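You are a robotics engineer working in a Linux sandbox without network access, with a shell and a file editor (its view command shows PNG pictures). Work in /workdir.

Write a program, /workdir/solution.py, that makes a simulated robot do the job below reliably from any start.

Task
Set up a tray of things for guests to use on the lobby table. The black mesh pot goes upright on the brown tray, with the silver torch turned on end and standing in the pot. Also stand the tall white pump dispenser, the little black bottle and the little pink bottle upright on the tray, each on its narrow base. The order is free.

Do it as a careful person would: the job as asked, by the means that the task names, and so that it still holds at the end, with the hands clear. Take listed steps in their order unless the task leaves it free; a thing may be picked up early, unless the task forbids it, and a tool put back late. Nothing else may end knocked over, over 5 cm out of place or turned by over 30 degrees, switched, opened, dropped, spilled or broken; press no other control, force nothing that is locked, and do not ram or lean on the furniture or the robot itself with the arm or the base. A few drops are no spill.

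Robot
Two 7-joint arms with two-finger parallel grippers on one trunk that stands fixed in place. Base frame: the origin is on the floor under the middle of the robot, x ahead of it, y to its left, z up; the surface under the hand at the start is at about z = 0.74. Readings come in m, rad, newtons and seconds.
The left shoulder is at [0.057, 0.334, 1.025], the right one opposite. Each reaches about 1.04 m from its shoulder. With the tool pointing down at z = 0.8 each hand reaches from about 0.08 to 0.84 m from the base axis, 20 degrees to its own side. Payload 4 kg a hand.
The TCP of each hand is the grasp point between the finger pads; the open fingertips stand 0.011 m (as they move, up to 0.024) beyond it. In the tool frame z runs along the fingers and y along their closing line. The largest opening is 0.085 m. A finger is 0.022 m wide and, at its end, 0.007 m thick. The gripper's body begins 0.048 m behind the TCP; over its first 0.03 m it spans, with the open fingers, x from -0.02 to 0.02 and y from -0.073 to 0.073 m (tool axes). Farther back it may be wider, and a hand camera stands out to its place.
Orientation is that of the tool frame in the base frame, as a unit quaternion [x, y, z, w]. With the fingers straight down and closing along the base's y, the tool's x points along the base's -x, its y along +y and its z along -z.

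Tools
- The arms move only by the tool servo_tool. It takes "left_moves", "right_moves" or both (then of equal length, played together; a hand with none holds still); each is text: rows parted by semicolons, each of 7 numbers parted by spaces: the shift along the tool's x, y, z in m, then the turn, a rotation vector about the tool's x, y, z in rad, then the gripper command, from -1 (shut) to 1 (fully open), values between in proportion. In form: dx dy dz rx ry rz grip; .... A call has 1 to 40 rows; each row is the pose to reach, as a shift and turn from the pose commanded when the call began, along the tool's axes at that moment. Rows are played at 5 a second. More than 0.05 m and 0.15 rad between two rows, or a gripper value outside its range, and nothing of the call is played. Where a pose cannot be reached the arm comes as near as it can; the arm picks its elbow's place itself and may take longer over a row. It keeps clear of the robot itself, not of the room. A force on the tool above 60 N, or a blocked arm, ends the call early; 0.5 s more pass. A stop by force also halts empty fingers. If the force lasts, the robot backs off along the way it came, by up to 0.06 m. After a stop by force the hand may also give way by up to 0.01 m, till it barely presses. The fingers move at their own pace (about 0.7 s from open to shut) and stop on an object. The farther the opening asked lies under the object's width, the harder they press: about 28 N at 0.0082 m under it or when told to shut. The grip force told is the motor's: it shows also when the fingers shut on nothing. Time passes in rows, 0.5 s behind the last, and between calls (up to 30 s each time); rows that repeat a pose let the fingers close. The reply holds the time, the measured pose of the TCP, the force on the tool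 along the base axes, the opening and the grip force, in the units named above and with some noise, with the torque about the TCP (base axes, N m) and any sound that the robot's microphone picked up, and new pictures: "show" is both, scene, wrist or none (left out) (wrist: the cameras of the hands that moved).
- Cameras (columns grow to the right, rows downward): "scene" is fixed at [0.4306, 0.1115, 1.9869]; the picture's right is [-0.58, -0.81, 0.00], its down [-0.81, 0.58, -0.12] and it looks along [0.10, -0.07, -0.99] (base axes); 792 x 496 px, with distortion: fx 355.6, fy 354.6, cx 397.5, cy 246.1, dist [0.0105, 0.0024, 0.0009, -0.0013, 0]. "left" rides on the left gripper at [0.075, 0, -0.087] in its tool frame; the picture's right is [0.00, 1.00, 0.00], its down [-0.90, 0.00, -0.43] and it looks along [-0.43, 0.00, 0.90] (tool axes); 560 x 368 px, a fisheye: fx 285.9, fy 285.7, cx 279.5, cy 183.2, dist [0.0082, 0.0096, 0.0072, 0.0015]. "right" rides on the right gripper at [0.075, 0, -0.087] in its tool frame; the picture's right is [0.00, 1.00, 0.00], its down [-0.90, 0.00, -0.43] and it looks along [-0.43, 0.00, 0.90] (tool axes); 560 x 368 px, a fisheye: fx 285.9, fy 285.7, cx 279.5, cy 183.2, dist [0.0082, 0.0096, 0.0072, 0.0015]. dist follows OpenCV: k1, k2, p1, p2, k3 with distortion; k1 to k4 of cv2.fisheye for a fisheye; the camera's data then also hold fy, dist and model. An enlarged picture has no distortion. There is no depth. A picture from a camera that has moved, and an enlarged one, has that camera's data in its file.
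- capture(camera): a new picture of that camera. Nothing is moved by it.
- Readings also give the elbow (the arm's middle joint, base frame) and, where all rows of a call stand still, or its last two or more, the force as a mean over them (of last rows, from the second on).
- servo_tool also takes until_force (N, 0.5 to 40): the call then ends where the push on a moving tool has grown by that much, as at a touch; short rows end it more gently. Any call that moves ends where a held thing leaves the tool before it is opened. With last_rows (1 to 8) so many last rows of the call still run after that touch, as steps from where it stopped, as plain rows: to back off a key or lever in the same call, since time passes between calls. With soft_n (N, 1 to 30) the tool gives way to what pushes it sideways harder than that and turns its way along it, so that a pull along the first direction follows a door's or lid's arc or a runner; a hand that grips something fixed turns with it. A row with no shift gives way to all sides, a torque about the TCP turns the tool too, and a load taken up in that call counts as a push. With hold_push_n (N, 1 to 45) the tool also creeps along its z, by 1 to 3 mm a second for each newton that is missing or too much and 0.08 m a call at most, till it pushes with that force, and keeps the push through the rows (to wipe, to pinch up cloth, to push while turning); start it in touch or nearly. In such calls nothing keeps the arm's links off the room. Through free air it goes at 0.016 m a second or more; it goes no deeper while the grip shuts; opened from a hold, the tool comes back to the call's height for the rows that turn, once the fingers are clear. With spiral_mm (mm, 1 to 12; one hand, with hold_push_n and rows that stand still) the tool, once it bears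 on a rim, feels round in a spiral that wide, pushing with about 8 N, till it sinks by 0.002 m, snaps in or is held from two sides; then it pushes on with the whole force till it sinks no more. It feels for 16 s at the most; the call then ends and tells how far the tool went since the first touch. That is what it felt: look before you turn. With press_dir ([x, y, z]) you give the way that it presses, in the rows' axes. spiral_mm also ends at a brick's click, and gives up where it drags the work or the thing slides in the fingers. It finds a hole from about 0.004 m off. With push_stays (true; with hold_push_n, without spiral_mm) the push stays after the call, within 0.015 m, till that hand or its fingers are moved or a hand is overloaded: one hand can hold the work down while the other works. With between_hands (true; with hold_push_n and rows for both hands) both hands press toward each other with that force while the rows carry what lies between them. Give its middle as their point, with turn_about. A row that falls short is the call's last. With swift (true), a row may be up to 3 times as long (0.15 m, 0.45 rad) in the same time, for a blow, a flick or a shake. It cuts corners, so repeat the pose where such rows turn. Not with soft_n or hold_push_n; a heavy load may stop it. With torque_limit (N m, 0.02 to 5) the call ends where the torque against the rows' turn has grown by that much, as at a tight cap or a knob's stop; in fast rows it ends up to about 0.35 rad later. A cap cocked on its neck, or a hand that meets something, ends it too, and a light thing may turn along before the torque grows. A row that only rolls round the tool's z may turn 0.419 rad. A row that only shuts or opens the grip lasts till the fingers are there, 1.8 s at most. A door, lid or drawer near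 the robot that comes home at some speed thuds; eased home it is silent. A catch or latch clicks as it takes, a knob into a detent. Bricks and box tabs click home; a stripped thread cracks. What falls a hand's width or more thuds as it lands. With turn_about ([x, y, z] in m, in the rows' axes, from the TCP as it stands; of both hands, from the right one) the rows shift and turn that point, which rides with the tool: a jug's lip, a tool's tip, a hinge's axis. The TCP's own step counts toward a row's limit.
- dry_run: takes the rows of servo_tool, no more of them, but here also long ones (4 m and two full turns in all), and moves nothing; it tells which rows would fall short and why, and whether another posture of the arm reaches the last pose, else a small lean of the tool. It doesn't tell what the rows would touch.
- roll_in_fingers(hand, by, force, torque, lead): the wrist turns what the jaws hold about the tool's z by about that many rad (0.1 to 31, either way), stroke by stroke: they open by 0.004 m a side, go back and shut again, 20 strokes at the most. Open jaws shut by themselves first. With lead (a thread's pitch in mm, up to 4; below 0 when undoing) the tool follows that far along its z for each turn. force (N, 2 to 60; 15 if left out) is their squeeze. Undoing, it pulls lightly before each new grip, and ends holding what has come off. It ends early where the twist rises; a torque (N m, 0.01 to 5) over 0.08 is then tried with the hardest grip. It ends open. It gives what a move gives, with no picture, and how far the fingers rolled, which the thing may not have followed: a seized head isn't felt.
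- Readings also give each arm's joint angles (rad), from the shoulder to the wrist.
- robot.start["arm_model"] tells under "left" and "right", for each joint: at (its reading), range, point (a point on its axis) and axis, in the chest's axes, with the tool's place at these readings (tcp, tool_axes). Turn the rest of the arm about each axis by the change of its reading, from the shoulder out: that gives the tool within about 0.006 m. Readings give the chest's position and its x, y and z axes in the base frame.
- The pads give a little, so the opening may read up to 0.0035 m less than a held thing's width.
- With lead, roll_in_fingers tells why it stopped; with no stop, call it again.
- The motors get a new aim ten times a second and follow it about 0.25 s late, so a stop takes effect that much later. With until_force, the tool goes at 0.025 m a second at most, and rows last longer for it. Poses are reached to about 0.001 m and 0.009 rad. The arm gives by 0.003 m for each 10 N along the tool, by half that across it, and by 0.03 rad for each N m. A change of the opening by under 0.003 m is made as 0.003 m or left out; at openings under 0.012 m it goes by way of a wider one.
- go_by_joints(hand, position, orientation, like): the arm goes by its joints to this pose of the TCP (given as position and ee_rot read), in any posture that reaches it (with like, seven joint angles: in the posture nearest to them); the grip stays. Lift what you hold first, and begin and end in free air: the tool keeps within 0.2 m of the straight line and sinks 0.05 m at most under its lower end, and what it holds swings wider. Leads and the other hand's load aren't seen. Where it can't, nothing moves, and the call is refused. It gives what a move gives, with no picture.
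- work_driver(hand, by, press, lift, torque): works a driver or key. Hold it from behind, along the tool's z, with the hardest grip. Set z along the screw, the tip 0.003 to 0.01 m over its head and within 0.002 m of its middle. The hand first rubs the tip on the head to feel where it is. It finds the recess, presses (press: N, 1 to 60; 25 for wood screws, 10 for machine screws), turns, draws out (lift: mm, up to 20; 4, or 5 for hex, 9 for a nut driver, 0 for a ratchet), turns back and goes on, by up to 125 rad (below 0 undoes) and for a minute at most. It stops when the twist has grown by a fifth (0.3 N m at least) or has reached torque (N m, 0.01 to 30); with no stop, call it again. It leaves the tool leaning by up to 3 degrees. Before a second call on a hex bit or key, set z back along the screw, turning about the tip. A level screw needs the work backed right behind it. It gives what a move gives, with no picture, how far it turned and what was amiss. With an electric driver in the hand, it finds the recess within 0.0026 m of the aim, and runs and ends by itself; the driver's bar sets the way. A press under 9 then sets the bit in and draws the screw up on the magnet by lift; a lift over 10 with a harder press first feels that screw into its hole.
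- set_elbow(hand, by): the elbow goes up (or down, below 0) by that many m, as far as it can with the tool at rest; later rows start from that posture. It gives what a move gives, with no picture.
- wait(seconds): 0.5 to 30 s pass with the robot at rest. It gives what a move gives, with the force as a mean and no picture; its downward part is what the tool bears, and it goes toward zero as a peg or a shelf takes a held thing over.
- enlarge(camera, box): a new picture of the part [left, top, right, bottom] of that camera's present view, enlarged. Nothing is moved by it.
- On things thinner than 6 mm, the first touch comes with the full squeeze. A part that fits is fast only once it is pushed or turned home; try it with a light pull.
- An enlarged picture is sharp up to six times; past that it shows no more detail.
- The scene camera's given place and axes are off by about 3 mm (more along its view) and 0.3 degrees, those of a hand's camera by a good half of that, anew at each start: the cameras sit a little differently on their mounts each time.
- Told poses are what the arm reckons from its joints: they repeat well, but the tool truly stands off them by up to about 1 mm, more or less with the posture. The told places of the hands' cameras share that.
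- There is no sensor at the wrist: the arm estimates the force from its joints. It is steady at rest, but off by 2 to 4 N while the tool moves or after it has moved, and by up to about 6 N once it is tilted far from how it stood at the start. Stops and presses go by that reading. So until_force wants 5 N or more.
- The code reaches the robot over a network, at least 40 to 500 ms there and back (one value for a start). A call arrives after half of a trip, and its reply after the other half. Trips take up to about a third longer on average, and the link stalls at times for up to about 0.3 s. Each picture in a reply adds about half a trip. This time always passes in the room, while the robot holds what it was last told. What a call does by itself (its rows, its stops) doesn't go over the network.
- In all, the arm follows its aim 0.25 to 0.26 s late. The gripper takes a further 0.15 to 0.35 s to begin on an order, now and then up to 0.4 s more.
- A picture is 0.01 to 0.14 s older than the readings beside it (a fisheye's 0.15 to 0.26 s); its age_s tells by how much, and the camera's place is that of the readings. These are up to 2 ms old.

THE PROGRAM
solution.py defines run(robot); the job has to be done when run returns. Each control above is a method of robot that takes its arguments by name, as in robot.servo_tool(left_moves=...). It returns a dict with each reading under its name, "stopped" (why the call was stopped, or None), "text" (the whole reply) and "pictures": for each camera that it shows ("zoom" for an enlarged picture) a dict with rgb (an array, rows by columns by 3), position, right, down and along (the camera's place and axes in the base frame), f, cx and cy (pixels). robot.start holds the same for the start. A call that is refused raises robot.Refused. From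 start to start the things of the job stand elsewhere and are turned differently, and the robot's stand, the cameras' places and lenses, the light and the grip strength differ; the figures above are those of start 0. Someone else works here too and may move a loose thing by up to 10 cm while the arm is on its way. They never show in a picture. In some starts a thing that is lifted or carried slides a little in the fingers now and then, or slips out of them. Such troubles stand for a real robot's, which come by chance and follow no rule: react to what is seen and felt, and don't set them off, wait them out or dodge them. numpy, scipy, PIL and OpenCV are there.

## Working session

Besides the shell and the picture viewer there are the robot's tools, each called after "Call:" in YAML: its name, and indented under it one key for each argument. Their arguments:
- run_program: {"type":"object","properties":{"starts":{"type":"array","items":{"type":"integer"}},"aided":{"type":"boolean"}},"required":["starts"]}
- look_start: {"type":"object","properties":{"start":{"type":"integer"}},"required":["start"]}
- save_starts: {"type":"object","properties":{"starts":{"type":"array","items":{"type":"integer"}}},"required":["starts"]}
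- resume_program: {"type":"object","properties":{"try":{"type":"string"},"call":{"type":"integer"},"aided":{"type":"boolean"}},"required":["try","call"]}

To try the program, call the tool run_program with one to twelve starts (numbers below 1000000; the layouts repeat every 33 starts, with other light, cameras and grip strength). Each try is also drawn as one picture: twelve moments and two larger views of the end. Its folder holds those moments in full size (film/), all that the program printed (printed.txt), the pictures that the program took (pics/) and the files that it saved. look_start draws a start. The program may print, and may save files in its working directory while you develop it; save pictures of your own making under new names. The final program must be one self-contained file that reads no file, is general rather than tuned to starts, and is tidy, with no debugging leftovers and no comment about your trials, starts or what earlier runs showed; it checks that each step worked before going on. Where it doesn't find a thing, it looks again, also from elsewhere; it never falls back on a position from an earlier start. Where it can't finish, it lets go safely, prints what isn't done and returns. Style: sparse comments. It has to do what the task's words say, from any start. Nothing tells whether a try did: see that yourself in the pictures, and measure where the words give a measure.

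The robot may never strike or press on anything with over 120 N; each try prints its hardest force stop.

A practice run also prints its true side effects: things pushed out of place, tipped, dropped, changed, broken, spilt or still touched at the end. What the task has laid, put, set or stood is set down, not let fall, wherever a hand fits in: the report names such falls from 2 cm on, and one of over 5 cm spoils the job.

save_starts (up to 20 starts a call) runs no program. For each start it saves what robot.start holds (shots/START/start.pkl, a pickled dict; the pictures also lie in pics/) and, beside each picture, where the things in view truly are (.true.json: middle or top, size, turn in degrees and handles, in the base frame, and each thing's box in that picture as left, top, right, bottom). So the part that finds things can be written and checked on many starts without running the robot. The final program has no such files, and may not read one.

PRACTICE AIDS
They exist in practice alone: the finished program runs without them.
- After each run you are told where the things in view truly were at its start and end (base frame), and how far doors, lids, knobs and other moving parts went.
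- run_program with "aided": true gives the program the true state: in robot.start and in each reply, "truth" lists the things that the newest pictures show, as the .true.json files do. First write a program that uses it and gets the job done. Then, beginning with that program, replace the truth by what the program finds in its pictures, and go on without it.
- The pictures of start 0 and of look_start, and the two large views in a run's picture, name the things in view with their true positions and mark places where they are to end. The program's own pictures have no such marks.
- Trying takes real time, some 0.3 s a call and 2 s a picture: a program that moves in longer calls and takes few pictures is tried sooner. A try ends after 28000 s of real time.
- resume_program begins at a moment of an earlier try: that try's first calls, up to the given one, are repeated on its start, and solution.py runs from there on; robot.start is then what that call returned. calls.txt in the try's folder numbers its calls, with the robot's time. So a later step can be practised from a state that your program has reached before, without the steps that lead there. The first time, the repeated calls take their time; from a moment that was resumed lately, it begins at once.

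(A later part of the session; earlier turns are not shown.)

```bash
cd /workdir; cat dev/p1_core.py dev/p2_vision.py
```

```text
"""Sets up the guest tray: pump dispenser, pot, torch in the pot, and the two little bottles."""
from collections import namedtuple
from itertools import product

import cv2
import numpy as np
from scipy.spatial.transform import Rotation

TABLE = 0.74
UP = np.array([0.0, 0.0, 1.0])
FULL_OPENING = 0.085
FINGER_BALLS = 16


# ---------------------------------------------------------------- geometry

def norm(v):
    return np.linalg.norm(v, axis=-1)


def unit(v):
    v = np.asarray(v, float)
    return v / (norm(v)[..., None] + 1e-12)


def heading(angle):
    return np.stack([np.cos(angle), np.sin(angle), np.zeros_like(angle)], -1)


def turn(vector):
    return Rotation.from_rotvec(vector).as_matrix()


def turn_of(matrix):
    return Rotation.from_matrix(matrix).as_rotvec()


def align(a, b):
    """The shortest turn that takes direction a to direction b."""
    c = np.cross(a, b)
    return turn(unit(c) * np.arctan2(norm(c), np.sum(a * b, -1))[..., None])


def across(axis):
    """Two directions square to an axis; the second is as near to straight up as can be."""
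    u = unit(np.cross(UP, axis)) if abs(axis[2]) < 0.9 else unit(np.cross([0.0, 1.0, 0.0], axis))
    return u, np.cross(axis, u)


def beads(a, b, radius, count):
    return [(*point, radius) for point in np.linspace(a, b, count)]


# ---------------------------------------------------------------- the things

# All but the tray are round about one axis, which runs from the end that is to be down.
# outline: (height, radius, colour of the stretch that starts here); solid: (from, to, radius).
Shape = namedtuple('Shape', 'title outline solid bar width grips spare_grips tilts')


def little_bottle(title, colour):
    outline = [(0, 0, colour), (0, .014, colour), (.003, .016, colour), (.013, .016, 'white'),
               (.055, .016, colour), (.063, .0157, colour), (.076, .009, 'white'),
               (.077, .0108, 'white'), (.094, .0108, 'white'), (.095, 0, None)]
    return Shape(title, outline, [(0, .07, .016), (.07, .095, .011)], .5, .032, [.057], [.035], [0, 20, 40, 55])


SHAPES = {
    'pump': Shape('the pump dispenser',
                  [(0, 0, 'white'), (0, .026, 'white'), (.004, .029, 'white'), (.138, .029, 'white'), (.148, .023, 'white'),
                   (.155, .012, 'white'), (.171, .012, 'white'), (.1715, .004, 'white'),
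                   (.191, .004, 'white'), (.192, .014, 'white'), (.2, .014, 'white'), (.202, 0, None)],
                  [(0, .15, .029), (.15, .202, .014), (.183, .199, .053)], .5, .058, [.1, .115], [.07, .128], [70, 80]),
    'black': little_bottle('the black bottle', 'black'),
    'pink': little_bottle('the pink bottle', 'pink'),
    'torch': Shape('the torch',
                   [(0, 0, 'table'), (0, .0215, 'silver'), (.033, .022, 'silver'), (.045, .019, 'silver'),
                    (.062, .014, 'silver'), (.14, .0143, 'silver'), (.165, .0143, 'table'), (.167, 0, None)],
                   [(0, .055, .022), (.055, .167, .0145)], .5, .029, [.122], [.145], [35, 50, 65, 80]),
    'pot': Shape('the mesh pot',
                 [(0, 0, 'grey'), (0, .04, 'mesh'), (.098, .04, 'mesh'), (.098, 0, None)],
                 [(0, .098, .04)], .45, .005, [.091], [], [0, 15, 30]),
    'bell': Shape('the desk bell',
                  [(0, 0, 'walnut'), (0, .04, 'walnut'), (.012, .041, 'walnut'), (.016, .036, 'brass'),
                   (.03, .033, 'brass'), (.043, .022, 'brass'), (.05, .004, 'brass'), (.062, 0, None)],
                  [(0, .062, .043)], .45, None, [], [], []),
}
SPOUT_HEIGHT = 0.192
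POT_WALL = 0.0385
POT_FLOOR = 0.004
TRAY_HALF = np.array([0.15, 0.10])
TRAY_RIM = 0.02
TRAY_FLOOR = 0.004


class Thing:
    def __init__(self, name, base, axis, doubt=0.003):
        self.name, self.shape, self.doubt = name, SHAPES[name], doubt
        self.base, self.axis = np.array(base, float), unit(axis)
        self.length = self.shape.outline[-1][0]
        self.radius = self.shape.solid[0][2]
        self.spout = np.zeros(3)

    @property
    def middle(self):
        return self.base + self.axis * self.length / 2

    @property
    def upright(self):
        return self.axis[2] > np.cos(np.radians(8))

    @property
    def lying(self):
        return self.axis[2] < 0.9

    @property
    def only_a_cap(self):
        """The torch is bright only where it faces up; elsewhere it mirrors the table."""
        return self.name == 'torch' and not self.lying

    @property
    def lowest(self):
        return self.middle[2] - self.length / 2 * abs(self.axis[2]) - self.radius * norm(self.axis[:2])

    def to_tool(self, p, R):
        return Thing(self.name, (self.base - p) @ R, self.axis @ R)

    def from_tool(self, p, R):
        return Thing(self.name, p + R @ self.base, R @ self.axis)

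    def reversed(self):
        """The thing turned end for end, seen from above."""
        axis = self.axis * [-1, -1, 1]
        return Thing(self.name, self.middle - axis * self.length / 2, axis)

    def distance(self, other):
        """The farther apart of the two pairs of ends."""
        return max(norm(self.base - other.base), norm(2 * (self.middle - other.middle) - (self.base - other.base)))

    def overlaps(self, other):
        if {self.name, other.name} == {'torch', 'pot'} and not (self.lying or other.lying):
            return False
        mine, theirs = (np.linspace(t.base, t.base + t.axis * t.length, 9)[1:-1, :2] for t in (self, other))
        return norm(mine[:, None] - theirs).min() < 0.6 * (self.radius + other.radius)

    def cylinders(self):
        return [(self.base + self.axis * (a + b) / 2, self.axis, (b - a) / 2, r) for a, b, r in self.shape.solid]

    def balls(self):
        """Small balls on rings round the thing, for checking its way past the others."""
        u, v = across(self.axis)
        ring = [u * np.cos(a) + v * np.sin(a) for a in np.arange(8) * np.pi / 4]
        return np.array([(*(self.base + self.axis * s + d * (r - .004)), .004) for a, b, r in self.shape.solid
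                         for s in np.linspace(a + .004, b - .004, 1 + int((b - a) / .035 + .5)) for d in ring])


class Tray:
    def __init__(self, centre, yaw):
        self.centre, self.yaw = np.array(centre[:2], float), yaw
        self.axes = np.array([[np.cos(yaw), np.sin(yaw)], [-np.sin(yaw), np.cos(yaw)]])

    def inset(self, points):
        """How far points lie inside the tray's outer edge, seen from above."""
        d = np.abs((points[..., :2] - self.centre) @ self.axes.T) - TRAY_HALF
        return -(norm(np.maximum(d, 0)) + np.minimum(d.max(-1), 0))

    def floor(self, points):
        return TABLE + TRAY_FLOOR * (self.inset(points) > 0)

    def spots(self, radius, step=0.025):
        """Places on the flat of the tray where a thing of that radius stands clear of the rim."""
        u, v = (np.linspace(-h, h, 1 + int(2 * h / step + .5)) for h in TRAY_HALF - radius - 0.026)
        flat = np.array(list(product(u, v))) @ self.axes + self.centre
        return np.column_stack([flat, np.full(len(flat), TABLE + TRAY_FLOOR)])


# ---------------------------------------------------------------- the robot's body

def finger_reach(opening):
    return 0.024 - 0.013 * (opening / FULL_OPENING) ** 2.4


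def hand_balls(opening):
    """The hand as balls (x, y, z, radius) in the tool frame, the fingers first."""
    tip, half = finger_reach(opening), opening / 2
    balls = []
    for side, x in product((-1, 1), (-.006, .006)):
        balls += beads((x, side * (half + .005), tip - .005), (x, side * (half + .007), tip - .032), .006, 4)
    for side in (-1, 1):
        for x in (-.009, .009):
            balls += beads((x, side * (half + .008), tip - .046), (x, side * .014, -.075), .011, 3)
        balls += beads((0, side * (half + .019), tip - .052), (0, side * .056, tip - .094), .015, 3)
        balls += [(0, side * .022, -.085, .022), (.058, side * .03, -.153, .021)]
    balls += [(0, 0, -.066, .017), (.078, 0, -.101, .021), (.05, 0, -.118, .012), (.058, 0, -.153, .021),
              (-.044, 0, -.095, .017), (-.044, 0, -.113, .017)]
    return np.array(balls + beads((0, 0, -.122), (0, 0, -.24), .042, 4))


class Chain:
    """Kinematics of one arm, for many postures at once."""
    LINK_RADII = np.full(15, 0.06)

    def __init__(self, start, side):
        model = start['arm_model'][side]
        axes, origin = np.array(start['chest axes']), np.array(start['chest position'])
        self.zero = np.array(model['at'])
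        self.low, self.high = np.array(model['range']).T
        self.points = np.array(model['point']) @ axes + origin
        self.axes = unit(np.array(model['axis']) @ axes)
        self.tcp = np.array(model['tcp']) @ axes + origin
        self.frame = Rotation.from_matrix((np.array(model['tool_axes']) @ axes).T).as_matrix()
        self.skews = [np.cross(np.eye(3), axis) for axis in self.axes]

    def forward(self, q):
        n = len(q)
        R, t = np.broadcast_to(np.eye(3), (n, 3, 3)), np.zeros((n, 3))
        points, axes = np.empty((n, 7, 3)), np.empty((n, 7, 3))
        for i, K in enumerate(self.skews):
            axes[:, i], points[:, i] = R @ self.axes[i], R @ self.points[i] + t
            a = (q[:, i] - self.zero[i])[:, None, None]
            R = R @ (np.eye(3) + np.sin(a) * K + (1 - np.cos(a)) * (K @ K))
            t = points[:, i] - R @ self.points[i]
        return R @ self.tcp + t, R @ self.frame, points, axes

    def links(self, q):
        """Middles of balls along the upper arm and the forearm."""
        points = self.forward(q)[2]
        upper, fore = np.linspace(points[:, 1], points[:, 3], 8), np.linspace(points[:, 3], points[:, 5], 8)
        return np.concatenate([upper, fore[1:]]).transpose(1, 0, 2)

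    def solve(self, q, p, R, rounds):
        """Least joint motion toward the poses, as the robot does it; also what is left of the error."""
        for _ in range(rounds):
            tcp, frame, points, axes = self.forward(q)
            error = np.concatenate([p - tcp, 0.3 * turn_of(R @ frame.transpose(0, 2, 1))], 1)
            J = np.concatenate([np.cross(axes, tcp[:, None] - points), 0.3 * axes], 2)
            step = (J @ np.linalg.solve(J.transpose(0, 2, 1) @ J + 1e-4 * np.eye(6), error[..., None]))[..., 0]
            step *= np.minimum(1, 0.3 / (np.abs(step).max(1, keepdims=True) + 1e-9))
            q = np.clip(q + step, self.low, self.high)
        return q, norm(error)

    def posture(self, p, R):
        """Elbow-up postures for the poses."""
        reach = p - 0.31 * R[:, :, 2] - self.points[1]
        q = np.tile([0, 0.4, 0, 1.6, 0, 0.6, 0], (len(p), 1))
        q[:, 0] = np.arctan2(reach[:, 1], reach[:, 0]) * np.sign(self.axes[0, 2])
        _, frame, _, axes = self.forward(q)
        camera = (align(R[:, :, 2], frame[:, :, 2]) @ R)[:, :, 0]
        q[:, 6] = np.arctan2(np.sum(np.cross(frame[:, :, 0], camera) * axes[:, 6], 1),
                             np.sum(frame[:, :, 0] * camera, 1))
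        return self.solve(q, p, R, 20)

    def strain(self, q):
        """A cost that grows near the joints' ends, with a stretched arm and with a low elbow."""
        room = np.minimum(q - self.low, self.high - q)
        room[:, 3] = np.minimum(q[:, 3] - 0.15, 2 * (self.high[3] - q[:, 3]))
        elbow = self.forward(q)[2][:, 3, 2]
        return (np.sum(np.maximum(0, 1 - room / 0.5) ** 2, 1) * 3 + 100 * (room.min(1) < 0.06)
                + 10 * np.maximum(0, 1.15 - elbow) + 4 * np.maximum(0, 0.9 - q[:, 3]))


# ---------------------------------------------------------------- seeing

AREA = ((0.17, 1.0), (-0.46, 0.46))
COLOURS = {'table': (165, 115, 95), 'white': (235, 230, 220), 'black': (50, 48, 46),
           'pink': (235, 170, 185), 'silver': (215, 205, 190), 'grey': (85, 80, 78), 'wire': (60, 50, 45),
           'brass': (170, 150, 110), 'walnut': (90, 55, 35)}
WOOD_TINT = np.array([0.385, 0, -0.24])
AZIMUTHS = (np.arange(28) + 0.5) * 2 * np.pi / 28

Pattern = namedtuple('Pattern', 'edges normals contrasts edge_weights faces colours face_weights seen')
Sighting = namedtuple('Sighting', 'score seen thing')
NOTHING = Sighting(0, 0, None)


def ramp(x, low, high):
    return np.clip((x - low) / (high - low), 0, 1)


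def blur(image, sigma):
    return cv2.GaussianBlur(image, (0, 0), sigma)


def solid_marks(outline, distance, height, ring_weight):
    """Edges and faces of a turned shape in its own axes, for an eye at (distance, 0, height)."""
    profile = np.array([o[:2] for o in outline], float)
    ring, tangents = heading(AZIMUTHS), heading(AZIMUTHS + np.pi / 2)
    edges, faces, fronts = [], [], []
    for (s0, r0), (s1, r1), (_, _, colour) in zip(profile, profile[1:], outline):
        length = np.hypot(s1 - s0, r1 - r0)
        nr, ns = (s1 - s0) / length, (r0 - r1) / length
        lean, lift = nr * distance, ns * (height - s0) - nr * r0
        facing = lean * np.cos(AZIMUTHS) + lift
        fronts.append(facing > 0)
        count = int(length / 0.008) + 1
        for t in (np.arange(count) + 0.5) / count:
            s, r = s0 + t * (s1 - s0), r0 + t * (r1 - r0)
            faces += [(point, colour, weight * r * length / count) for point, weight
                      in zip(UP * s + ring[::2] * r, facing[::2]) if weight > 0 and colour != 'table']
            if abs(lift) < abs(lean) and colour != 'table':
                edges += [(UP * s + d * r, (UP * nr - d * ns) * length / count, -(d * nr + UP * ns), colour, 'table')
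                          for d in heading(np.arccos(-lift / lean) * np.array([1, -1]))]
    for i in range(1, len(profile) - 1):
        (s, r), before, after = profile[i], profile[i - 1] - profile[i], profile[i + 1] - profile[i]
        convex = after[0] * before[1] - after[1] * before[0] < 0
        for d, tangent, below, above in zip(ring, tangents, fronts[i - 1], fronts[i]):
            colours = outline[i - 1][2] if below else 'table', outline[i][2] if above else 'table'
            if colours[0] != colours[1] and (convex or below == above):
                inward, colours = (before, colours) if below else (after, colours[::-1])
                edges.append((UP * s + d * r, tangent * ring_weight * r * 2 * np.pi / len(ring),
                              UP * inward[0] + d * inward[1], *colours))

    def unhidden(marks):
        points = np.reshape([mark[0] for mark in marks], (-1, 3))
        ray = points[:, None] + unit([distance, 0, height] - points)[:, None] * np.geomspace(.004, .13, 12)[:, None]
        inside = norm(ray[..., :2]) < np.interp(ray[..., 2], *profile.T, left=0, right=0) - 0.0007
        return [mark for mark, hidden in zip(marks, inside.any(1)) if not hidden]

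    return unhidden(edges), unhidden(faces)


def mesh_marks():
    """Edges and faces of the pot, whose floor and rim show through the mesh from all sides."""
    edges, faces = [], []
    for d, tangent in zip(heading(AZIMUTHS), heading(AZIMUTHS + np.pi / 2)):
        edges += [(d * .04 + UP * s, tangent, -d, colour, 'table') for s, colour in ((.004, 'grey'), (.095, 'wire'))]
< truncated lines 327-409 >
...ces that the thing would show in this picture."""
        height = (self.eye - thing.base) @ thing.axis
        toward = self.eye - thing.base - height * thing.axis
        u = unit(toward) if norm(toward) > 1e-6 else across(thing.axis)[0]
        frame = np.array([u, np.cross(thing.axis, u), thing.axis])
        swapped = {'silver': 'table', 'table': 'silver'} if thing.only_a_cap else {}
        outline = [(s, r, swapped.get(colour, colour)) for s, r, colour in thing.shape.outline]
        edges, faces = (mesh_marks() if thing.name == 'pot'
                        else solid_marks(outline, norm(toward), height, 3.5 if thing.lying else 1))
        if not edges or not faces:
            return Pattern(*[()] * 7, 0)
        points, strokes, inward = (np.array([e[k] for e in edges]) @ frame for k in range(3))
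        spots, colours, areas = (np.array([f[k] for f in faces]) for k in range(3))
        points, spots = points + thing.base, spots @ frame + thing.base
        normals = np.cross(strokes, unit(self.eye - points))
        weights = norm(normals)
        normals = unit(normals) * np.sign(np.sum(normals * inward, 1))[:, None]
        contrasts = unit([np.subtract(COLOURS[e[3]], COLOURS[e[4]]) for e in edges])
        keep, shown = whole | self.shows(points, others), whole | self.shows(spots, others)
        return Pattern(points[keep], normals[keep], contrasts[keep], weights[keep],
                       spots[shown], colours[shown], areas[shown], weights[keep].sum() / weights.sum())

    def match(self, pattern, turns, shifts, reach):
        """How well the pattern fits, from 0 to 1, after each of the given motions."""
        if len(pattern.edges) < 6 or len(pattern.faces) < 3:
            return np.zeros(len(shifts))

        def moved(points):
            return points @ turns.transpose(0, 2, 1) + shifts[:, None]

        step = pattern.normals * np.maximum(reach, 1.3 * norm(pattern.edges - self.eye) / self.focal)[:, None]
        inner, outer = (self.sample(self.rgb, moved(pattern.edges + step * side)) for side in (1, -1))
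        size, faint = norm(inner - outer) + 1e-6, 12 + 0.08 * (inner + outer).mean(-1)
        agrees = np.sum((inner - outer) * pattern.contrasts, -1) / size
        edge = size ** 2 / (size ** 2 + faint ** 2) * (0.65 + 0.35 * agrees)
        colour, total = 0, 0
        for name in np.unique(pattern.colours):
            mine = pattern.colours == name
            areas = pattern.face_weights[mine]
            share = self.sample(self.maps[name], moved(pattern.faces[mine])) @ areas / areas.sum()
            colour, total = colour + np.log(0.06 + 0.94 * share) * areas.sum() ** 0.3, total + areas.sum() ** 0.3
        return (edge @ pattern.edge_weights / pattern.edge_weights.sum()) ** 0.6 * np.exp(0.45 * colour / total)

    def rate(self, thing, others=()):
        pattern = self.pattern(thing, others)
        score = self.match(pattern, np.eye(3)[None], np.zeros((1, 3)), 0)[0]
        return Sighting(score ** 2.5 if thing.only_a_cap else score, pattern.seen, thing)

    def fit(self, thing, slides, swings=(), others=(), pivot=None):
        """Moves the thing to its best fit: by up to each vector in slides, and each turn in swings."""
        count = {1: 21, 2: 9, 3: 7}.get(len(slides) + len(swings), 5)
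        grid = np.array(list(product(np.linspace(-1, 1, count), repeat=len(slides) + len(swings))))
        grid = grid[np.argsort(norm(grid), kind='stable')]
        slides, swings = np.reshape(slides, (-1, 3)), np.reshape(swings, (-1, 3))
        while True:
            centre = thing.middle if pivot is None else pivot
            turns = turn(grid[:, len(slides):] @ swings)
            shifts = grid[:, :len(slides)] @ slides + centre - turns @ centre
            step = 2 * norm(slides).max() / (count - 1)
            best = self.match(self.pattern(thing, others), turns, shifts, min(0.7 * step, 0.003)).argmax()
            thing = Thing(thing.name, turns[best] @ thing.base + shifts[best], turns[best] @ thing.axis)
            if step < 0.0008:
                return self.rate(thing, others)
            slides, swings = slides * 0.42, swings * 0.42

    def fit_resting(self, thing, tray, span, others=()):
        """The best fit near a pose, for a thing that stands or lies on the table or the tray."""
        flat = np.eye(3)[:2] * span
        swings = [] if thing.upright else [UP * min(0.25, 14 * span)]
        sighting = self.fit(thing, flat, swings, others)
        settled = rest(thing.name, sighting.thing.middle, sighting.thing.axis, tray)
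        if norm(settled.base - sighting.thing.base) > 0.002:
            sighting = self.fit(settled, flat / span * 0.005, swings, others)
        return sighting

    def propose(self, name, tray, lying, others, count):
        """The best few poses on a grid over the table, tried where the thing's colours stand out."""
        xs, ys = (np.arange(low, high, 0.007 if lying else 0.004) for low, high in AREA)
        places = np.stack([*np.meshgrid(xs, ys), np.zeros((len(ys), len(xs)))], -1)
        places[..., 2] = tray.floor(places) - TABLE
        paint = np.max([self.maps[o[2]] for o in SHAPES[name].outline if o[2] in self.maps], 0)
        paint = blur(paint, 0.003 * self.focal / max(0.15, self.eye[2] - TABLE))
        found = []
        for axis in heading(np.radians(np.arange(0, 360, 12))) if lying else [UP]:
            thing = rest(name, np.zeros(3), axis, None)
            aside = unit(np.cross(places + thing.middle - self.eye, thing.axis)) * (thing.radius + 0.01)
            hint = 0
            for s in (np.ones(4) if thing.only_a_cap else np.linspace(0.1, 0.85, 4)) * thing.length:
                on, left, right = (self.sample(paint, places + thing.base + thing.axis * s + aside * k)
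                                   for k in (0, 1, -1))
                hint = hint + (on - (left + right) * 0.35) / 4
            likely = places[hint > (0.55 if lying else 0.3)]
            likely = likely[self.shows(likely + thing.middle, others)]
            cells = np.floor(likely[:, :2] / 0.2) @ [1, 100]
            for cell in np.unique(cells):
                mine = likely[cells == cell]
                pattern = self.pattern(Thing(name, thing.base + mine.mean(0), thing.axis), whole=True)
                scores = self.match(pattern, np.eye(3)[None], mine - mine.mean(0), 0.004 if lying else 0.003)
                found += [(scores[i], mine[i], axis) for i in np.argsort(-scores)[:30]]
        chosen = []
        for _, place, axis in sorted(found, key=lambda x: -x[0]):
            if len(chosen) < count and all(norm(place - p) > 0.03 or axis @ a < 0 for p, a in chosen):
                chosen.append((place, axis))
        return [rest(name, place, axis, tray) for place, axis in chosen]

    def find_tray(self, area, yaws, others):
        """The tray's pose, from the lines of its rim."""
        pixel, margin = 0.002, 100
        xs, ys = (np.arange(low - margin * pixel, high + margin * pixel, pixel) for low, high in area)
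        plane = np.stack([*np.meshgrid(xs, ys), np.full((len(ys), len(xs)), TABLE + 0.016)], -1)
        red = np.log(self.sample(self.rgb[..., 0].copy(), plane) + 25)
        shown = np.array([self.shows(row, others) for row in plane[::4, ::4]], np.float32)
        shown = cv2.resize(cv2.erode(shown, None), None, fx=4, fy=4)[:len(ys), :len(xs)]
        gx, gy = cv2.Sobel(red, -1, 1, 0) / 8, cv2.Sobel(red, -1, 0, 1) / 8
        total = blur(gx * gx + gy * gy, 1.2) + 0.03 ** 2
        lines = [blur(gx * gx - gy * gy, 1.2) / total * shown, blur(2 * gx * gy, 1.2) / total * shown]

        def rate(yaw, cells):
            along = lines[0] * np.float32(np.cos(2 * yaw)) + lines[1] * np.float32(np.sin(2 * yaw))
            axes, half, means, seen = Tray((0, 0), yaw).axes, TRAY_HALF - 0.003, [], []
            for k, sign in product((0, 1), (-1, 1)):
                side = np.linspace(-1, 1, 30)[:, None] * (half[1 - k] - 0.015) * axes[1 - k] + sign * half[k] * axes[k]
                at = np.float32(cells[:, None] + side / pixel)
                means.append((1 - 2 * k) * cv2.remap(along, at, None, cv2.INTER_LINEAR).mean(1))
                seen.append(cv2.remap(shown, at, None, cv2.INTER_LINEAR).mean(1))
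            means, seen = np.array(means), np.array(seen)
            score = (means.mean(0) / (seen.mean(0) + 0.05) + ((means + 0.06) / (seen + 0.1)).min(0)) / 2
            i = (score * (seen.mean(0) > 0.4)).argmax()
            return Sighting(score[i], seen[:, i].mean(), Tray((xs[0], ys[0]) + cells[i] * pixel, yaw))

        cells = np.array(list(product(*(np.arange(margin, len(a) - margin + 1, 3.0) for a in (xs, ys)))))
        tray = best_of(rate(yaw, cells) for yaw in yaws).thing
        cells = (tray.centre - (xs[0], ys[0])) / pixel + list(product(np.arange(-3, 3.1, 0.5), repeat=2))
        return best_of(rate(tray.yaw + step, cells) for step in np.radians(np.arange(-2, 2.1, 0.5)))

    def region(self, thing):
        """Rows and columns of the pixels that show a thing held close to the camera."""
        heights = np.arange(0.001, thing.length, 0.0015)
        radii = np.interp(heights, *np.array([o[:2] for o in thing.shape.outline]).T)
        ring = heading(np.linspace(0, 2 * np.pi, 90))[:, :2] @ across(thing.axis)
        points = (thing.base + np.outer(heights, thing.axis)[:, None] + radii[:, None, None] * ring).reshape(-1, 3)
        columns, rows = self.project(points[self.shows(points)])
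        mask = np.zeros(self.rgb.shape[:2], np.uint8)
        mask[rows.astype(int), columns.astype(int)] = 1
        mask = cv2.erode(cv2.morphologyEx(mask, cv2.MORPH_CLOSE, np.ones((11, 11))), np.ones((7, 7)))
        return np.nonzero(mask[:int(0.91 * len(mask))])

    def same_as(self, earlier, region):
        """Whether the level edges within the region are still there, give or take a few rows."""
        def edges(view):
            light = np.log(blur(view.rgb.mean(2), 1.2) + 20)
            gx, gy = cv2.Sobel(light, -1, 1, 0) / 8, cv2.Sobel(light, -1, 0, 1) / 8
            return gy / np.sqrt(gx * gx + gy * gy + 0.012 ** 2)

        then, now = unit(edges(earlier)[region]), edges(self)
        return max(then @ unit(np.roll(now, shift, 0)[region]) for shift in range(-10, 11)) > 0.28

    def doubt(self, point):
        """How far off this camera may place a point."""
        ray = point - self.eye
        return self.error + 0.004 * norm(ray) ** 2 / max(abs(ray[2]), 0.05)


def best_of(sightings):
    return max(sightings, key=lambda s: s.score, default=NOTHING)


def pool(views, sightings, point):
    """The joint score of one thing's sightings in several views, and how much each tells of its place."""
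    scores, seen = (np.array([s[k] for s in sightings]) for k in (0, 1))
    clear = seen ** 2 * [min(1, view.focal / norm(point - view.eye) / 600) for view in views]
    trust = (seen * scores ** 2 / [view.doubt(point) for view in views]) ** 2 + 1e-9
    return (scores @ clear + 0.03) / (clear.sum() + 0.1), seen.max(), trust / trust.sum()


def judge(views, thing, tray, others, span=0.014):
    """What all views together say of a thing that rests near a pose."""
    views = [view for view in views if view.pattern(thing, others).seen > 0.3]
    if not views:
        return Sighting(0, 0, thing)
    fits = [view.fit_resting(thing, tray, span, others) for view in views]
    score, seen, trust = pool(views, fits, thing.middle)
    thing = rest(thing.name, trust @ [s.thing.middle for s in fits], unit(trust @ [s.thing.axis for s in fits]), tray)
    thing.doubt = norm(trust * [view.doubt(thing.middle) for view in views])
    return Sighting(score, seen, thing)


def judge_tray(views, tray, others):
    area, yaws = [(x - .015, x + .015) for x in tray.centre], tray.yaw + np.radians([-3, 0, 3])
    fits = [(view, view.find_tray(area, yaws, others)) for view in views]
    fits = [(view, fit) for view, fit in fits if fit.seen > 0.35]
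    if not fits:
        return Sighting(0, 0, tray)
    views, fits = zip(*fits)
    score, seen, trust = pool(views, fits, np.append(tray.centre, TABLE))
    return Sighting(score, seen, Tray(trust @ [s.thing.centre for s in fits], trust @ [s.thing.yaw for s in fits]))


def find_spout(views, pump):
    """The level direction in which the standing pump's spout points: a thin white line from its head."""
    sides = heading(np.radians(np.arange(0, 360, 10)))
    line = pump.base + UP * SPOUT_HEIGHT + sides[:, None] * np.linspace(0.022, 0.047, 6)[:, None]
    scores = np.zeros(len(sides))
    for view in views:
        fit = view.fit(pump, np.eye(3)[:2] * 0.008)
        points = line + fit.thing.base - pump.base
        aside = unit(np.cross(points - view.eye, sides[:, None])) * 0.011
        on, left, right = (view.sample(view.rgb[..., 2].copy(), points + aside * k) for k in (0, 1, -1))
        shown = view.shows(points.reshape(-1, 3)).reshape(on.shape)
        scores += (ramp(on - np.maximum(left, right), -20, 60) * shown).mean(1)
    return sides[scores.argmax()]


def search_tray(views, others):
    guesses = [view.find_tray(AREA, np.radians(np.arange(0, 180, 3)), others) for view in views]
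    return best_of(judge_tray(views, guess.thing, others) for guess in guesses)


def search(views, name, tray, others, lying):
    """Sightings of a standing or a lying thing, clear of the other things."""
    guesses = [view.fit_resting(thing, tray, 0.008, others) for view in views
               for thing in view.propose(name, tray, lying, others, 3)]
    chosen = []
    for guess in sorted(guesses, key=lambda s: -s.score):
        thing = guess.thing
        if len(chosen) < 4 and guess.score > 0.4 and not any(thing.overlaps(other) for other in others) and all(
                norm(thing.middle - c.middle) > 0.025 or thing.axis @ c.axis < 0.8 for c in chosen):
            chosen += [thing, thing.reversed()] if lying else [thing]
    return [judge(views, thing, tray, others) for thing in chosen]


def rest(name, middle, axis, tray):
    """The thing at rest with its middle over a place: standing, or lying along the axis on whatever is under it."""
    shape = SHAPES[name]
    length, place = shape.outline[-1][0], middle * (1 - UP)
    if axis[2] > 0.9:
        return Thing(name, place + UP * (tray.floor(place) if tray else TABLE), UP)
    axis = unit(axis * (1 - UP))
    s = np.linspace(0.002, length - 0.002, 21)
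    points = place + np.outer(s - length / 2, axis)
    ground = np.full(len(s), TABLE)
    if tray:
        ground = np.where(np.abs(tray.inset(points) - 0.002) < 0.005, TABLE + TRAY_RIM, tray.floor(points))
    needed = ground + np.interp(s, *np.array([o[:2] for o in shape.outline]).T)
    slopes = np.linspace(-0.5, 0.5, 101)
    heights = (needed - np.outer(slopes, s - 0.42 * length)).max(1)
    slope, height = slopes[heights.argmin()], heights.min()
    axis = unit(axis + UP * slope)
    return Thing(name, place + UP * (height + 0.08 * length * slope) - axis * length / 2, axis)
```

```bash
cd /workdir; sed -n 60,160p dev/p2_vision.py
```

```text
    return unhidden(edges), unhidden(faces)


def mesh_marks():
    """Edges and faces of the pot, whose floor and rim show through the mesh from all sides."""
    edges, faces = [], []
    for d, tangent in zip(heading(AZIMUTHS), heading(AZIMUTHS + np.pi / 2)):
        edges += [(d * .04 + UP * s, tangent, -d, colour, 'table') for s, colour in ((.004, 'grey'), (.095, 'wire'))]
        faces += [(d * .012 + UP * POT_FLOOR, 'grey', .3), (d * .03 + UP * POT_FLOOR, 'grey', .7),
                  (d * POT_WALL + UP * .095, 'wire', 1), (d * POT_WALL + UP * .055, 'mesh', .3)]
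    return edges, faces


class View:
    """A picture with its camera, how much each pixel looks like each colour, and the robot that hides things."""

    def __init__(self, picture, robot_balls, error, gains=None):
        self.eye, self.focal = np.array(picture['position']), picture['f']
        self.axes = np.column_stack([picture[k] for k in ('right', 'down', 'along')]).astype(np.float32)
        self.picture, self.error = picture, error
        self.robot_balls = robot_balls[norm(robot_balls[:, :3] - self.eye) > robot_balls[:, 3] + 0.015]
        self.rgb = blur(picture['rgb'].astype(np.float32), 0.7)
        self.gains = self.white_balance() if gains is None else gains
        self.rgb *= self.gains
        r, g, b = cv2.split(self.rgb)
        warmth = (r - b) / (r + b + 20)
        pink = ramp((b - g) / (r + 1), -.065, -.015) * ramp((r - g) / (r + 1), .06, .14) * ramp(g, 70, 105)
        pale = ramp(warmth, .24, .12) * ramp(g, 80, 135) * (1 - pink)
        sigma = 0.004 * self.focal / max(0.15, self.eye[2] - TABLE)
        rough = np.sqrt(blur((g - blur(g, sigma)) ** 2, sigma))
        closed = cv2.morphologyEx(r, cv2.MORPH_CLOSE, np.ones((int(3 * sigma) | 1,) * 2))
        wire = ramp(1 - (r + 10) / (closed + 10), .06, .25)
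        purple = ramp(b - g, 5, 20) * ramp(b - r, -5, 10)
        self.maps = {'white': np.maximum(pale, purple), 'pink': pink,
                     'black': ramp(r, 135, 90) * ramp(r - b, 42, 18), 'walnut': ramp(g, 115, 70),
                     'silver': ramp(warmth, .25, .12) * ramp(g, 70, 140) * (1 - pink),
                     'grey': ramp(warmth, .22, .12) * ramp(g, 185, 145),
                     'wire': wire, 'mesh': ramp(blur(wire, sigma), 0, .4),
                     'brass': ramp(rough, 9, 22) * ramp(blur((g - b) / (r + 20), sigma), .05, .11)}

    def white_balance(self):
        """Gains that take most of the camera's colour cast out, going by the table's wood."""
        points = np.array(list(product(np.linspace(0.3, 0.8, 26), np.linspace(-0.3, 0.3, 30), [TABLE])))
        shown = self.shows(points)
        if shown.mean() < 0.3:
            return np.ones(3, np.float32)
        colours = np.log(self.sample(self.rgb, points[None])[0, shown] + 5)
        cast = np.median(colours - colours[:, 1:2], 0) - WOOD_TINT
        return np.float32(np.exp(-0.8 * np.clip(cast, -0.3, 0.3)))

    def project(self, points):
        picture = self.picture
        x, y, z = np.moveaxis((points - self.eye).astype(np.float32) @ self.axes, -1, 0)
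        if picture.get('model') == 'fisheye':
            r = np.hypot(x, y) + 1e-9
            angle = np.arctan2(r, z)
            scale = angle * np.polyval(np.float32([*picture['dist'][::-1], 1]), angle * angle) / r
            a, b = x * scale, y * scale
        else:
            a, b = x / np.maximum(z, 1e-3), y / np.maximum(z, 1e-3)
            if 'dist' in picture:
                k1, k2, p1, p2, k3 = picture['dist']
                r2 = a * a + b * b
                scale = 1 + r2 * (k1 + r2 * (k2 + r2 * k3))
                a, b = (a * scale + 2 * p1 * a * b + p2 * (r2 + 2 * a * a),
                        b * scale + 2 * p2 * a * b + p1 * (r2 + 2 * b * b))
        return (np.float32(a * self.focal + picture['cx']),
                np.float32(b * picture.get('fy', self.focal) + picture['cy']))

    def sample(self, image, points):
        return cv2.remap(image, *self.project(points), cv2.INTER_LINEAR, borderMode=cv2.BORDER_REPLICATE)

    def shows(self, points, others=()):
        """Which points are in the picture, with neither the robot nor one of the other things before them."""
        u, v = self.project(points)
        rows, columns = self.rgb.shape[:2]
        rays, ranges = unit(points - self.eye), norm(points - self.eye)
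        offsets, radii = self.robot_balls[:, :3] - self.eye, self.robot_balls[:, 3]
        along = rays @ offsets.T
        hidden = ((np.sum(offsets ** 2, 1) - along ** 2 < radii ** 2) & (along > 0) & (along < ranges[:, None])).any(1)
        for middle, axis, half, radius in (c for thing in others for c in thing.cylinders() if c[2] > .01):
            offset, climb = self.eye - middle, rays @ axis + 1e-9
            out, flat = offset - axis * (offset @ axis), rays - np.outer(climb, axis)
            ends = (np.array([[-half], [half]]) - offset @ axis) / climb
            first, last = np.maximum(ends.min(0), 0), np.minimum(ends.max(0), ranges)
            nearest = np.clip(-flat @ out / (norm(flat) ** 2 + 1e-9), first, last)
            hidden |= (first < last) & (norm(out + flat * nearest[:, None]) < radius + 0.002)
        return (u > 2) & (u < columns - 3) & (v > 2) & (v < rows - 3) & ~hidden

    def pattern(self, thing, others=(), whole=False):
        """The edges and the coloured faces that the thing would show in this picture."""
        height = (self.eye - thing.base) @ thing.axis
        toward = self.eye - thing.base - height * thing.axis
        u = unit(toward) if norm(toward) > 1e-6 else across(thing.axis)[0]
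        frame = np.array([u, np.cross(thing.axis, u), thing.axis])
        swapped = {'silver': 'table', 'table': 'silver'} if thing.only_a_cap else {}
        outline = [(s, r, swapped.get(colour, colour)) for s, r, colour in thing.shape.outline]
        edges, faces = (mesh_marks() if thing.name == 'pot'
                        else solid_marks(outline, norm(toward), height, 3.5 if thing.lying else 1))
        if not edges or not faces:
            return Pattern(*[()] * 7, 0)
```

```bash
cd /workdir; cat dev/p3_plan.py dev/p4_arm.py
```

```text
# ---------------------------------------------------------------- planning

HOVER = 1.08
CARRY = TABLE + TRAY_RIM + 0.026
LOOKOUT = np.array([0.38, 0.47, 1.12])
TRUNK = [(np.array([-.04, 0, 1.3]), UP, .6, .05), (np.array([.06, .33, .9]), UP, .18, .055),
         (np.array([.06, -.33, .9]), UP, .18, .055)]
SPACING = {'pump': .075, 'pot': .06, 'black': .04, 'pink': .04}

Style = namedtuple('Style', 'height tilt camera wall roll')
Grasp = namedtuple('Grasp', 'cost arm bold p R posture way')


def leaning(toward, tilt, up=UP, camera=1):
    """The tool pointing down, then tilted in the direction toward, with the camera on top (or below)."""
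    z = np.sin(tilt) * toward - np.cos(tilt) * up
    x = camera * (np.cos(tilt) * toward + np.sin(tilt) * up)
    return np.column_stack([x, np.cross(z, x), z])


def lookout(sign):
    """The pose beside the table, on the left (1) or right (-1), from which a hand's camera overlooks it."""
    p = LOOKOUT * [1, sign, 1]
    return p, leaning(unit([0.2, -p[1], 0]), np.radians(56))


def jaw_opening(thing, bold):
    """How far the fingers stand open when they go round a thing."""
    return min(FULL_OPENING, thing.shape.width + (0.017 if bold else 0.031))


def grasp_styles(thing, bold):
    grips, tilts = list(thing.shape.grips), list(thing.shape.tilts)
    if not thing.upright:
        tilts = {'pot': [35, 45], 'black': [55, 70], 'pink': [55, 70]}.get(thing.name, tilts)
    if bold:
        grips, tilts = grips + thing.shape.spare_grips, tilts + [tilts[0] * 0.7, tilts[-1] + 8]
    walls = (-1, 1) if thing.name == 'pot' else (0,)
    cameras = (1,) if thing.name == 'pump' and thing.upright else (1, -1)
    rolls = (0, -0.3, 0.3, -0.5, 0.5) if bold and thing.lying and thing.name == 'pump' else (0,)
    return [Style(*style) for style in product(grips, np.radians(sorted(set(tilts))), cameras, walls, rolls)
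            if style[1] or style[2] > 0]


def grasp_poses(thing, style, floor):
    """Tool poses for a grip from every open side, raised as far as keeps the fingertips off the floor."""
    u, v = across(thing.axis)
    angles = [style.roll - np.pi / 2] if thing.lying else np.radians(np.arange(0, 360, 12))
    R = np.array([leaning(u * np.cos(a) + v * np.sin(a), style.tilt, thing.axis, style.camera) for a in angles])
    p = thing.base + thing.axis * style.height + R[:, :, 1] * style.wall * POT_WALL
    lowest = (p[:, 2] + finger_reach(thing.shape.width) * R[:, 2, 2]
              - np.abs(R[:, 2, :2]) @ [0.011, thing.shape.width / 2 + 0.007])
    return p + np.outer(np.maximum(0, floor + 0.0035 - lowest), UP), R


def standoff(thing):
    return {'pot': .085, 'torch': .08}.get(thing.name, .1)


def raised(chain, p, R):
    """Over p, drawn in to stay within reach, with the whole hand well above all that stands on the table."""
    high = p.copy()
    high[..., 2] = np.maximum(p[..., 2], HOVER + 0.04 * np.maximum(0, -R[..., 2, 0]))
    wrist = high - 0.31 * R[..., :, 2] - chain.points[1]
    beyond = norm(wrist[..., :2]) - np.sqrt(np.maximum(0.68 ** 2 - wrist[..., 2] ** 2, 0))
    return high - unit(wrist * [1, 1, 0]) * np.maximum(0, beyond)[..., None]


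class Planner:
    """Rates one arm's poses and paths among the things as they were last seen; a bold one accepts tight gaps."""

    def __init__(self, arm, tray, others, bold):
        self.arm, self.chain, self.tray, self.bold = arm, arm.chain, tray, bold
        p, R = lookout(-arm.sign)
        self.cylinders = TRUNK + [(p - 0.15 * R[:, 2], R[:, 2], .17, .07)] + [c for t in others for c in t.cylinders()]

    def crowding(self, gap):
        return 4 * np.maximum(0, 1 - gap / 0.04) ** 2 + 100 * (gap < (0.001 if self.bold else 0.007))

    def gap(self, centres, radii):
        """Per row of balls, the least distance to a thing, the tray's rim or the table."""
        height = centres[..., 2] - TABLE
        rim = np.hypot(np.maximum(np.abs(self.tray.inset(centres) - .005) - .005, 0),
                       np.maximum(height - TRAY_RIM, 0))
        floor = 2 * height - radii
        floor[..., :FINGER_BALLS] += 0.04
        least = np.minimum(rim + 0.004, floor)
        for middle, axis, half, radius in self.cylinders:
            d = centres - middle
            along = d @ axis
            out = np.sqrt(np.maximum(np.einsum('...i,...i', d, d) - along ** 2, 0)) - radius
            least = np.minimum(least, np.hypot(np.maximum(out, 0), np.maximum(np.abs(along) - half, 0)))
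        return (least - radii).min(-1)

    def tool_gap(self, p, R, balls):
        return self.gap(p[:, None] + balls[..., :3] @ R.transpose(0, 2, 1), balls[..., 3])

    def arm_gap(self, q):
        return self.gap(self.chain.links(q)[:, 3:], Chain.LINK_RADII[3:])

    def rate_ends(self, thing, p, R, opening=None):
        """Cost and posture of poses where the open hand goes round the thing or leaves it."""
        balls = hand_balls(opening or jaw_opening(thing, self.bold))
        back = p - R[:, :, 2] * standoff(thing)
        high = raised(self.chain, back, R)
        gap = np.min([self.tool_gap(at, R, balls) for at in
                      (*np.linspace(p, back, 4), *np.linspace(back, high, 6)[1:4])], 0)
        cost, q = self.crowding(gap), np.zeros((len(p), 7))
        ok = cost < 100
        if ok.any():
            reached = q[ok] = self.chain.posture(p[ok], R[ok])[0]
            for at, rounds in ((p, 1), (back, 5), (high, 9)):
                reached, miss = self.chain.solve(reached, at[ok], R[ok], rounds)
                cost[ok] += (self.chain.strain(reached) + self.crowding(self.arm_gap(reached))) / 2
                cost[ok] += 100 * (miss > 0.002)
        return cost, q

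    def rate_paths(self, q, paths, balls):
        """Follows paths of equally many poses; the load's balls are checked on all legs but the first and last."""
        ps, Rs = (np.array([[pose[k] for pose in path] for path in paths]) for k in (0, 1))
        gap, strain, travel, miss = np.ones(len(q)), np.zeros(len(q)), np.zeros(len(q)), np.zeros(len(q))
        legs = ps.shape[1] - 1
        for leg in range(legs):
            shift = ps[:, leg + 1] - ps[:, leg]
            swing = turn_of(Rs[:, leg].transpose(0, 2, 1) @ Rs[:, leg + 1])
            count = int(max(norm(shift).max() / 0.03, norm(swing).max() / 0.15)) + 1
            for t in np.arange(1, count + 1) / count:
                p, R = ps[:, leg] + shift * t, Rs[:, leg] @ turn(swing * t)
                reached, error = self.chain.solve(q, p, R, 3)
                travel, q, miss = travel + norm(reached - q), reached, np.maximum(miss, error)
                strain, gap = np.maximum(strain, self.chain.strain(q)), np.minimum(gap, self.arm_gap(q))
                if 0 < leg < legs - 1:
                    gap = np.minimum(gap, self.tool_gap(p, R, balls))
        return self.crowding(gap - 0.004) + strain + 0.15 * travel + 100 * (miss > 0.003)

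    @staticmethod
    def stands(held, spots):
        """Tool poses that stand the held thing upright on the spots, from all sides."""
        Rs = turn(np.outer(np.radians(np.arange(0, 360, 12)), UP)) @ align(held.axis, UP)
        R = np.tile(Rs, (len(spots), 1, 1))
        index = np.repeat(np.arange(len(spots)), len(Rs))
        return spots[index] - R @ held.base, R, index

    @staticmethod
    def carry_paths(held, p0, R0, p1, R1):
        """Ways to carry the held thing, the lowest and straightest first, each with its own cost."""
        start, end = held.from_tool(p0, R0), held.from_tool(p1, R1)
        into_pot = end.base[2] > TABLE + TRAY_FLOOR + POT_FLOOR / 2
        over = end.base[2] + SHAPES['pot'].solid[0][1] + 0.02 if into_pot else CARRY
        aside = unit(np.cross(UP, p1 - p0))
        middle = R0 @ turn(turn_of(R0.T @ R1) / 2)
        for rise, offset in [(0, 0), (0, .07), (0, -.07), (0, .15), (0, -.15), (.09, 0), (.19, 0)]:
            a = p0 + UP * max(0, CARRY + rise - start.lowest)
            b = p1 + UP * (max(over, CARRY + rise) - end.base[2])
            via = (a + b) / 2 + aside * offset
            if start.lying or into_pot:
                a[2] = max(a[2], min(b[2], TABLE + 0.1))
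                via[2] = max(a[2], b[2])
            yield [(p0, R0), (a, R0), (via, middle), (b, R1), (p1, R1)], 12 * rise + 4 * abs(offset)

    def rate_carries(self, jobs):
        """The cheapest way for each job (held thing, posture, start pose, end pose)."""
        paths, costs, qs, balls = [], [], [], []
        for held, q, start, end in jobs:
            load = np.vstack([hand_balls(held.shape.width), held.balls()])
            for path, cost in self.carry_paths(held, *start, *end):
                paths.append(path), costs.append(cost), qs.append(q), balls.append(load)
        total = (costs + self.rate_paths(np.array(qs), paths, np.array(balls))).reshape(len(jobs), -1)
        return [(row.min(), paths[i * len(row) + row.argmin()]) for i, row in enumerate(total)]

    def plan_carry(self, held, spots, spot_costs):
        """The path that takes what the arm holds to one of the spots, or None."""
        arm = self.arm
        p, R, index = self.stands(held, spots)
        cost, q = self.rate_ends(held, p, R)
        cost += spot_costs[index]
        order = [i for i in np.argsort(cost + 0.25 * norm(q - arm.q))[:24] if cost[i] < 50]
        if not order:
            return None
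        rated = self.rate_carries([(held, arm.q, arm.aim, (p[i], R[i])) for i in order])
        total, path = min(((cost[i] + c, path) for i, (c, path) in zip(order, rated)), key=lambda x: x[0])
        return path if total < 50 else None

    def plan_grasps(self, thing, spots, spot_costs):
        """Grasps from which the thing can be stood on one of the spots."""
        pairs = []
        for style in grasp_styles(thing, self.bold):
            p0, R0 = grasp_poses(thing, style, self.tray.floor(thing.middle))
            take, q0 = self.rate_ends(thing, p0, R0)
            if take.min() > 50:
                continue
            take += 0.6 * style.tilt * thing.upright * (thing.name != 'pump') + 0.5 * (style.camera < 0)
            take += 3 * ramp(-R0[:, :, 2] @ thing.spout, 0.2, 0.95)  # a spout that points at the hand can hook onto it
            held = thing.to_tool(p0[0], R0[0])
            p1, R1, index = self.stands(held, spots)
            put, q1 = self.rate_ends(thing, p1, R1)
            ends = take[:, None] + put + spot_costs[index]
            guess = ends + 0.25 * norm(q0[:, None] - q1)
            for i in np.argsort(guess.min(1))[:4]:
                for j in np.argsort(guess[i])[:8 if thing.lying else 1]:
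                    pairs.append((guess[i, j], ends[i, j], (held, q0[i], (p0[i], R0[i]), (p1[j], R1[j]))))
        pairs = [pair for pair in sorted(pairs, key=lambda x: x[0])[:60 if self.bold else 24] if pair[0] < 50]
        rated = self.rate_carries([job for _, _, job in pairs]) if pairs else []
        return [Grasp(ends + cost, self.arm, self.bold, *job[2], job[1], path)
                for (_, ends, job), (cost, path) in zip(pairs, rated) if ends + cost < 50]


def tray_spots(name, tray, others, waiting):
    """Spots on the tray for a thing, with costs that leave room for the things still waiting."""
    names = [name] + [n for n in waiting if n != name and n in SPACING]
    fixed = [t for t in others if t.name not in names and tray.inset(t.middle) > -0.03]
    liking = {'pump': (-6, 1), 'pot': (1, -3), 'black': (1.5, 1.5), 'pink': (1.5, 1.5)}

    def squeeze(distance, wanted):
        return 30 * np.maximum(0, wanted + 0.01 - distance) + 300 * np.maximum(0, wanted - 0.025 - distance)

    grids, total = [], 0
    for i, n in enumerate(names):
        spots = tray.spots(SHAPES[n].solid[0][2], 0.025 if i == 0 else 0.05)
        cost = (spots[:, :2] - tray.centre) @ liking[n]
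        for other in fixed:
            for end in (other.base, other.middle, other.base + other.axis * other.length):
                cost = cost + squeeze(norm((spots - end)[:, :2]), SPACING[n] + SPACING.get(other.name, .04)) / 3
        shape = [-1 if k == i else 1 for k in range(len(names))]
        grids.append(spots.reshape(*shape, 3))
        total = total + cost.reshape(shape)
        for k in range(i):
            total = total + squeeze(norm(grids[i] - grids[k]), SPACING[n] + SPACING[names[k]])
    spots, cost = grids[0].reshape(-1, 3), total.reshape(len(total), -1).min(1)
    return spread(spots, 2 * cost + 100 * (room(spots, others) < SHAPES[name].solid[0][2] + 0.012), 0.04, 6)


def table_spots(thing, tray, others):
    """Free spots to stand a thing on for a new grip; lying between the things, they are surely on the table."""
    anchors = np.array([t.middle[:2] for t in (thing, *others)] + [tray.centre])
    flat = np.linspace(anchors[:, None], anchors[None], 7)[1:-1].reshape(-1, 2)
    spots = np.column_stack([flat, np.full(len(flat), TABLE)])
    free = np.minimum(room(spots, others), -tray.inset(spots)) > thing.radius + 0.035
    return spread(spots, 100 * ~free + 5 * norm(spots - thing.middle) + 10 * np.maximum(0, 0.4 - flat[:, 0]), 0.07, 8)


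def room(spots, others):
    """The distance from each spot to the nearest of the things, seen from above."""
    balls = np.vstack([[(9, 9, 9, 0)], *(t.balls() for t in others)])
    return norm(spots[:, None, :2] - balls[:, :2]).min(1) - 0.004


def spread(spots, costs, apart, count):
    chosen = []
    for i in np.argsort(costs):
        if len(chosen) < count and all(norm(spots[i] - spots[k]) > apart for k in chosen):
            chosen.append(i)
    return spots[chosen], costs[chosen] - costs.min() + 100 * (costs.min() >= 100)


# ---------------------------------------------------------------- moving

class Arm:
    def __init__(self, robot, side):
        self.robot, self.side, self.sign = robot, side, 1 if side == 'left' else -1
        self.chain = Chain(robot.start, side)
        self.grip, self.stopped = 1.0, None
        self.read(robot.start)
        self.aim = self.p, self.R

    def read(self, reply):
        self.p = np.array(reply[f'{self.side}_position'])
        self.R = Rotation.from_quat(reply[f'{self.side}_ee_rot']).as_matrix()
        self.q = np.array(reply[f'{self.side}_joint angles'])
        self.opening = reply[f'{self.side}_opening']

    def at(self, p, R, slack):
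        return norm(self.p - p) < slack and norm(turn_of(self.R.T @ R)) < 10 * slack

    def play(self, poses, **options):
        """Plays the poses as rows; tells whether the last one was reached."""
        for first in range(0, len(poses), 40):
            part, (p0, R0) = poses[first:first + 40], self.aim
            rows = '; '.join(' '.join(f'{x:.5f}' for x in (*(p - p0) @ R0, *turn_of(R0.T @ R), self.grip))
                             for p, R in part)
            reply = self.robot.servo_tool(**{f'{self.side}_moves': rows}, **options)
            self.read(reply)
            self.stopped = reply['stopped']
            if self.stopped or not self.at(*part[-1], 0.015):
                self.aim = self.p, self.R
                return False
            self.aim = part[-1]
        return True

    def follow(self, waypoints, stride=0.04, **options):
        """Goes through the poses on straight lines, easing in and out of each."""
        poses, (p0, R0) = [], self.aim
        for p1, R1 in waypoints:
            vector = turn_of(R0.T @ R1)
            count = int(np.pi / 2 * max(norm(p1 - p0) / stride, norm(vector) / 0.13)) + 1
            for t in (1 - np.cos(np.arange(1, count + 1) * np.pi / count)) / 2:
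                poses.append((p0 + (p1 - p0) * t, R0 @ turn(vector * t)))
            p0, R0 = p1, R1
        return self.play(poses + poses[-1:], **options)

    def touch_down(self, height):
        """Goes down until it meets something, expected with the TCP at that height; tells whether it did."""
        for force in (6, 9):
            p, R = self.aim
            quick = np.arange(p[2] - 0.004, height + 0.012, -0.004)
            slow = np.arange(min([p[2], *quick]) - 0.0016, height - 0.02, -0.0016)
            if self.play([(np.append(p[:2], z), R) for z in (*quick, *slow)], until_force=force):
                return False
            if self.p[2] < height + 0.008:
                break
        return True

    def set_opening(self, width):
        self.grip = 2 * width / FULL_OPENING - 1
        self.play([self.aim] * 5)

    def go(self, p, R, posture=None):
        """Travels through free air by the joints."""
        self.rise()
        if posture is None:
            posture = self.chain.posture(p[None], R[None])[0][0]
        try:
            self.read(self.robot.go_by_joints(hand=self.side, position=p.tolist(), like=posture.tolist(),
                                              orientation=Rotation.from_matrix(R).as_quat().tolist()))
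        except self.robot.Refused:
            return False
        arrived = self.at(p, R, 0.01)
        self.aim = (p, R) if arrived else (self.p, self.R)
        return arrived

    def rise(self):
        p, R = self.aim
        high = raised(self.chain, p, R)
        if high[2] > p[2] + 0.005:
            self.follow([((p + high) / 2 * UP + p * (1 - UP), R), (high, R)])

    def park(self):
        pose = lookout(self.sign)
        if not self.at(*pose, 0.01) and not self.go(*pose):
            self.follow([pose])

    def body(self):
        """The arm and hand as balls in the base frame."""
        hand = hand_balls(self.opening)
        hand[:, :3] = self.p + hand[:, :3] @ self.R.T
        column = beads(self.chain.points[1] - UP * 0.27, self.chain.points[1], 0.05, 6)
        return np.vstack([hand, np.column_stack([self.chain.links(self.q[None])[0], Chain.LINK_RADII]), column])
```

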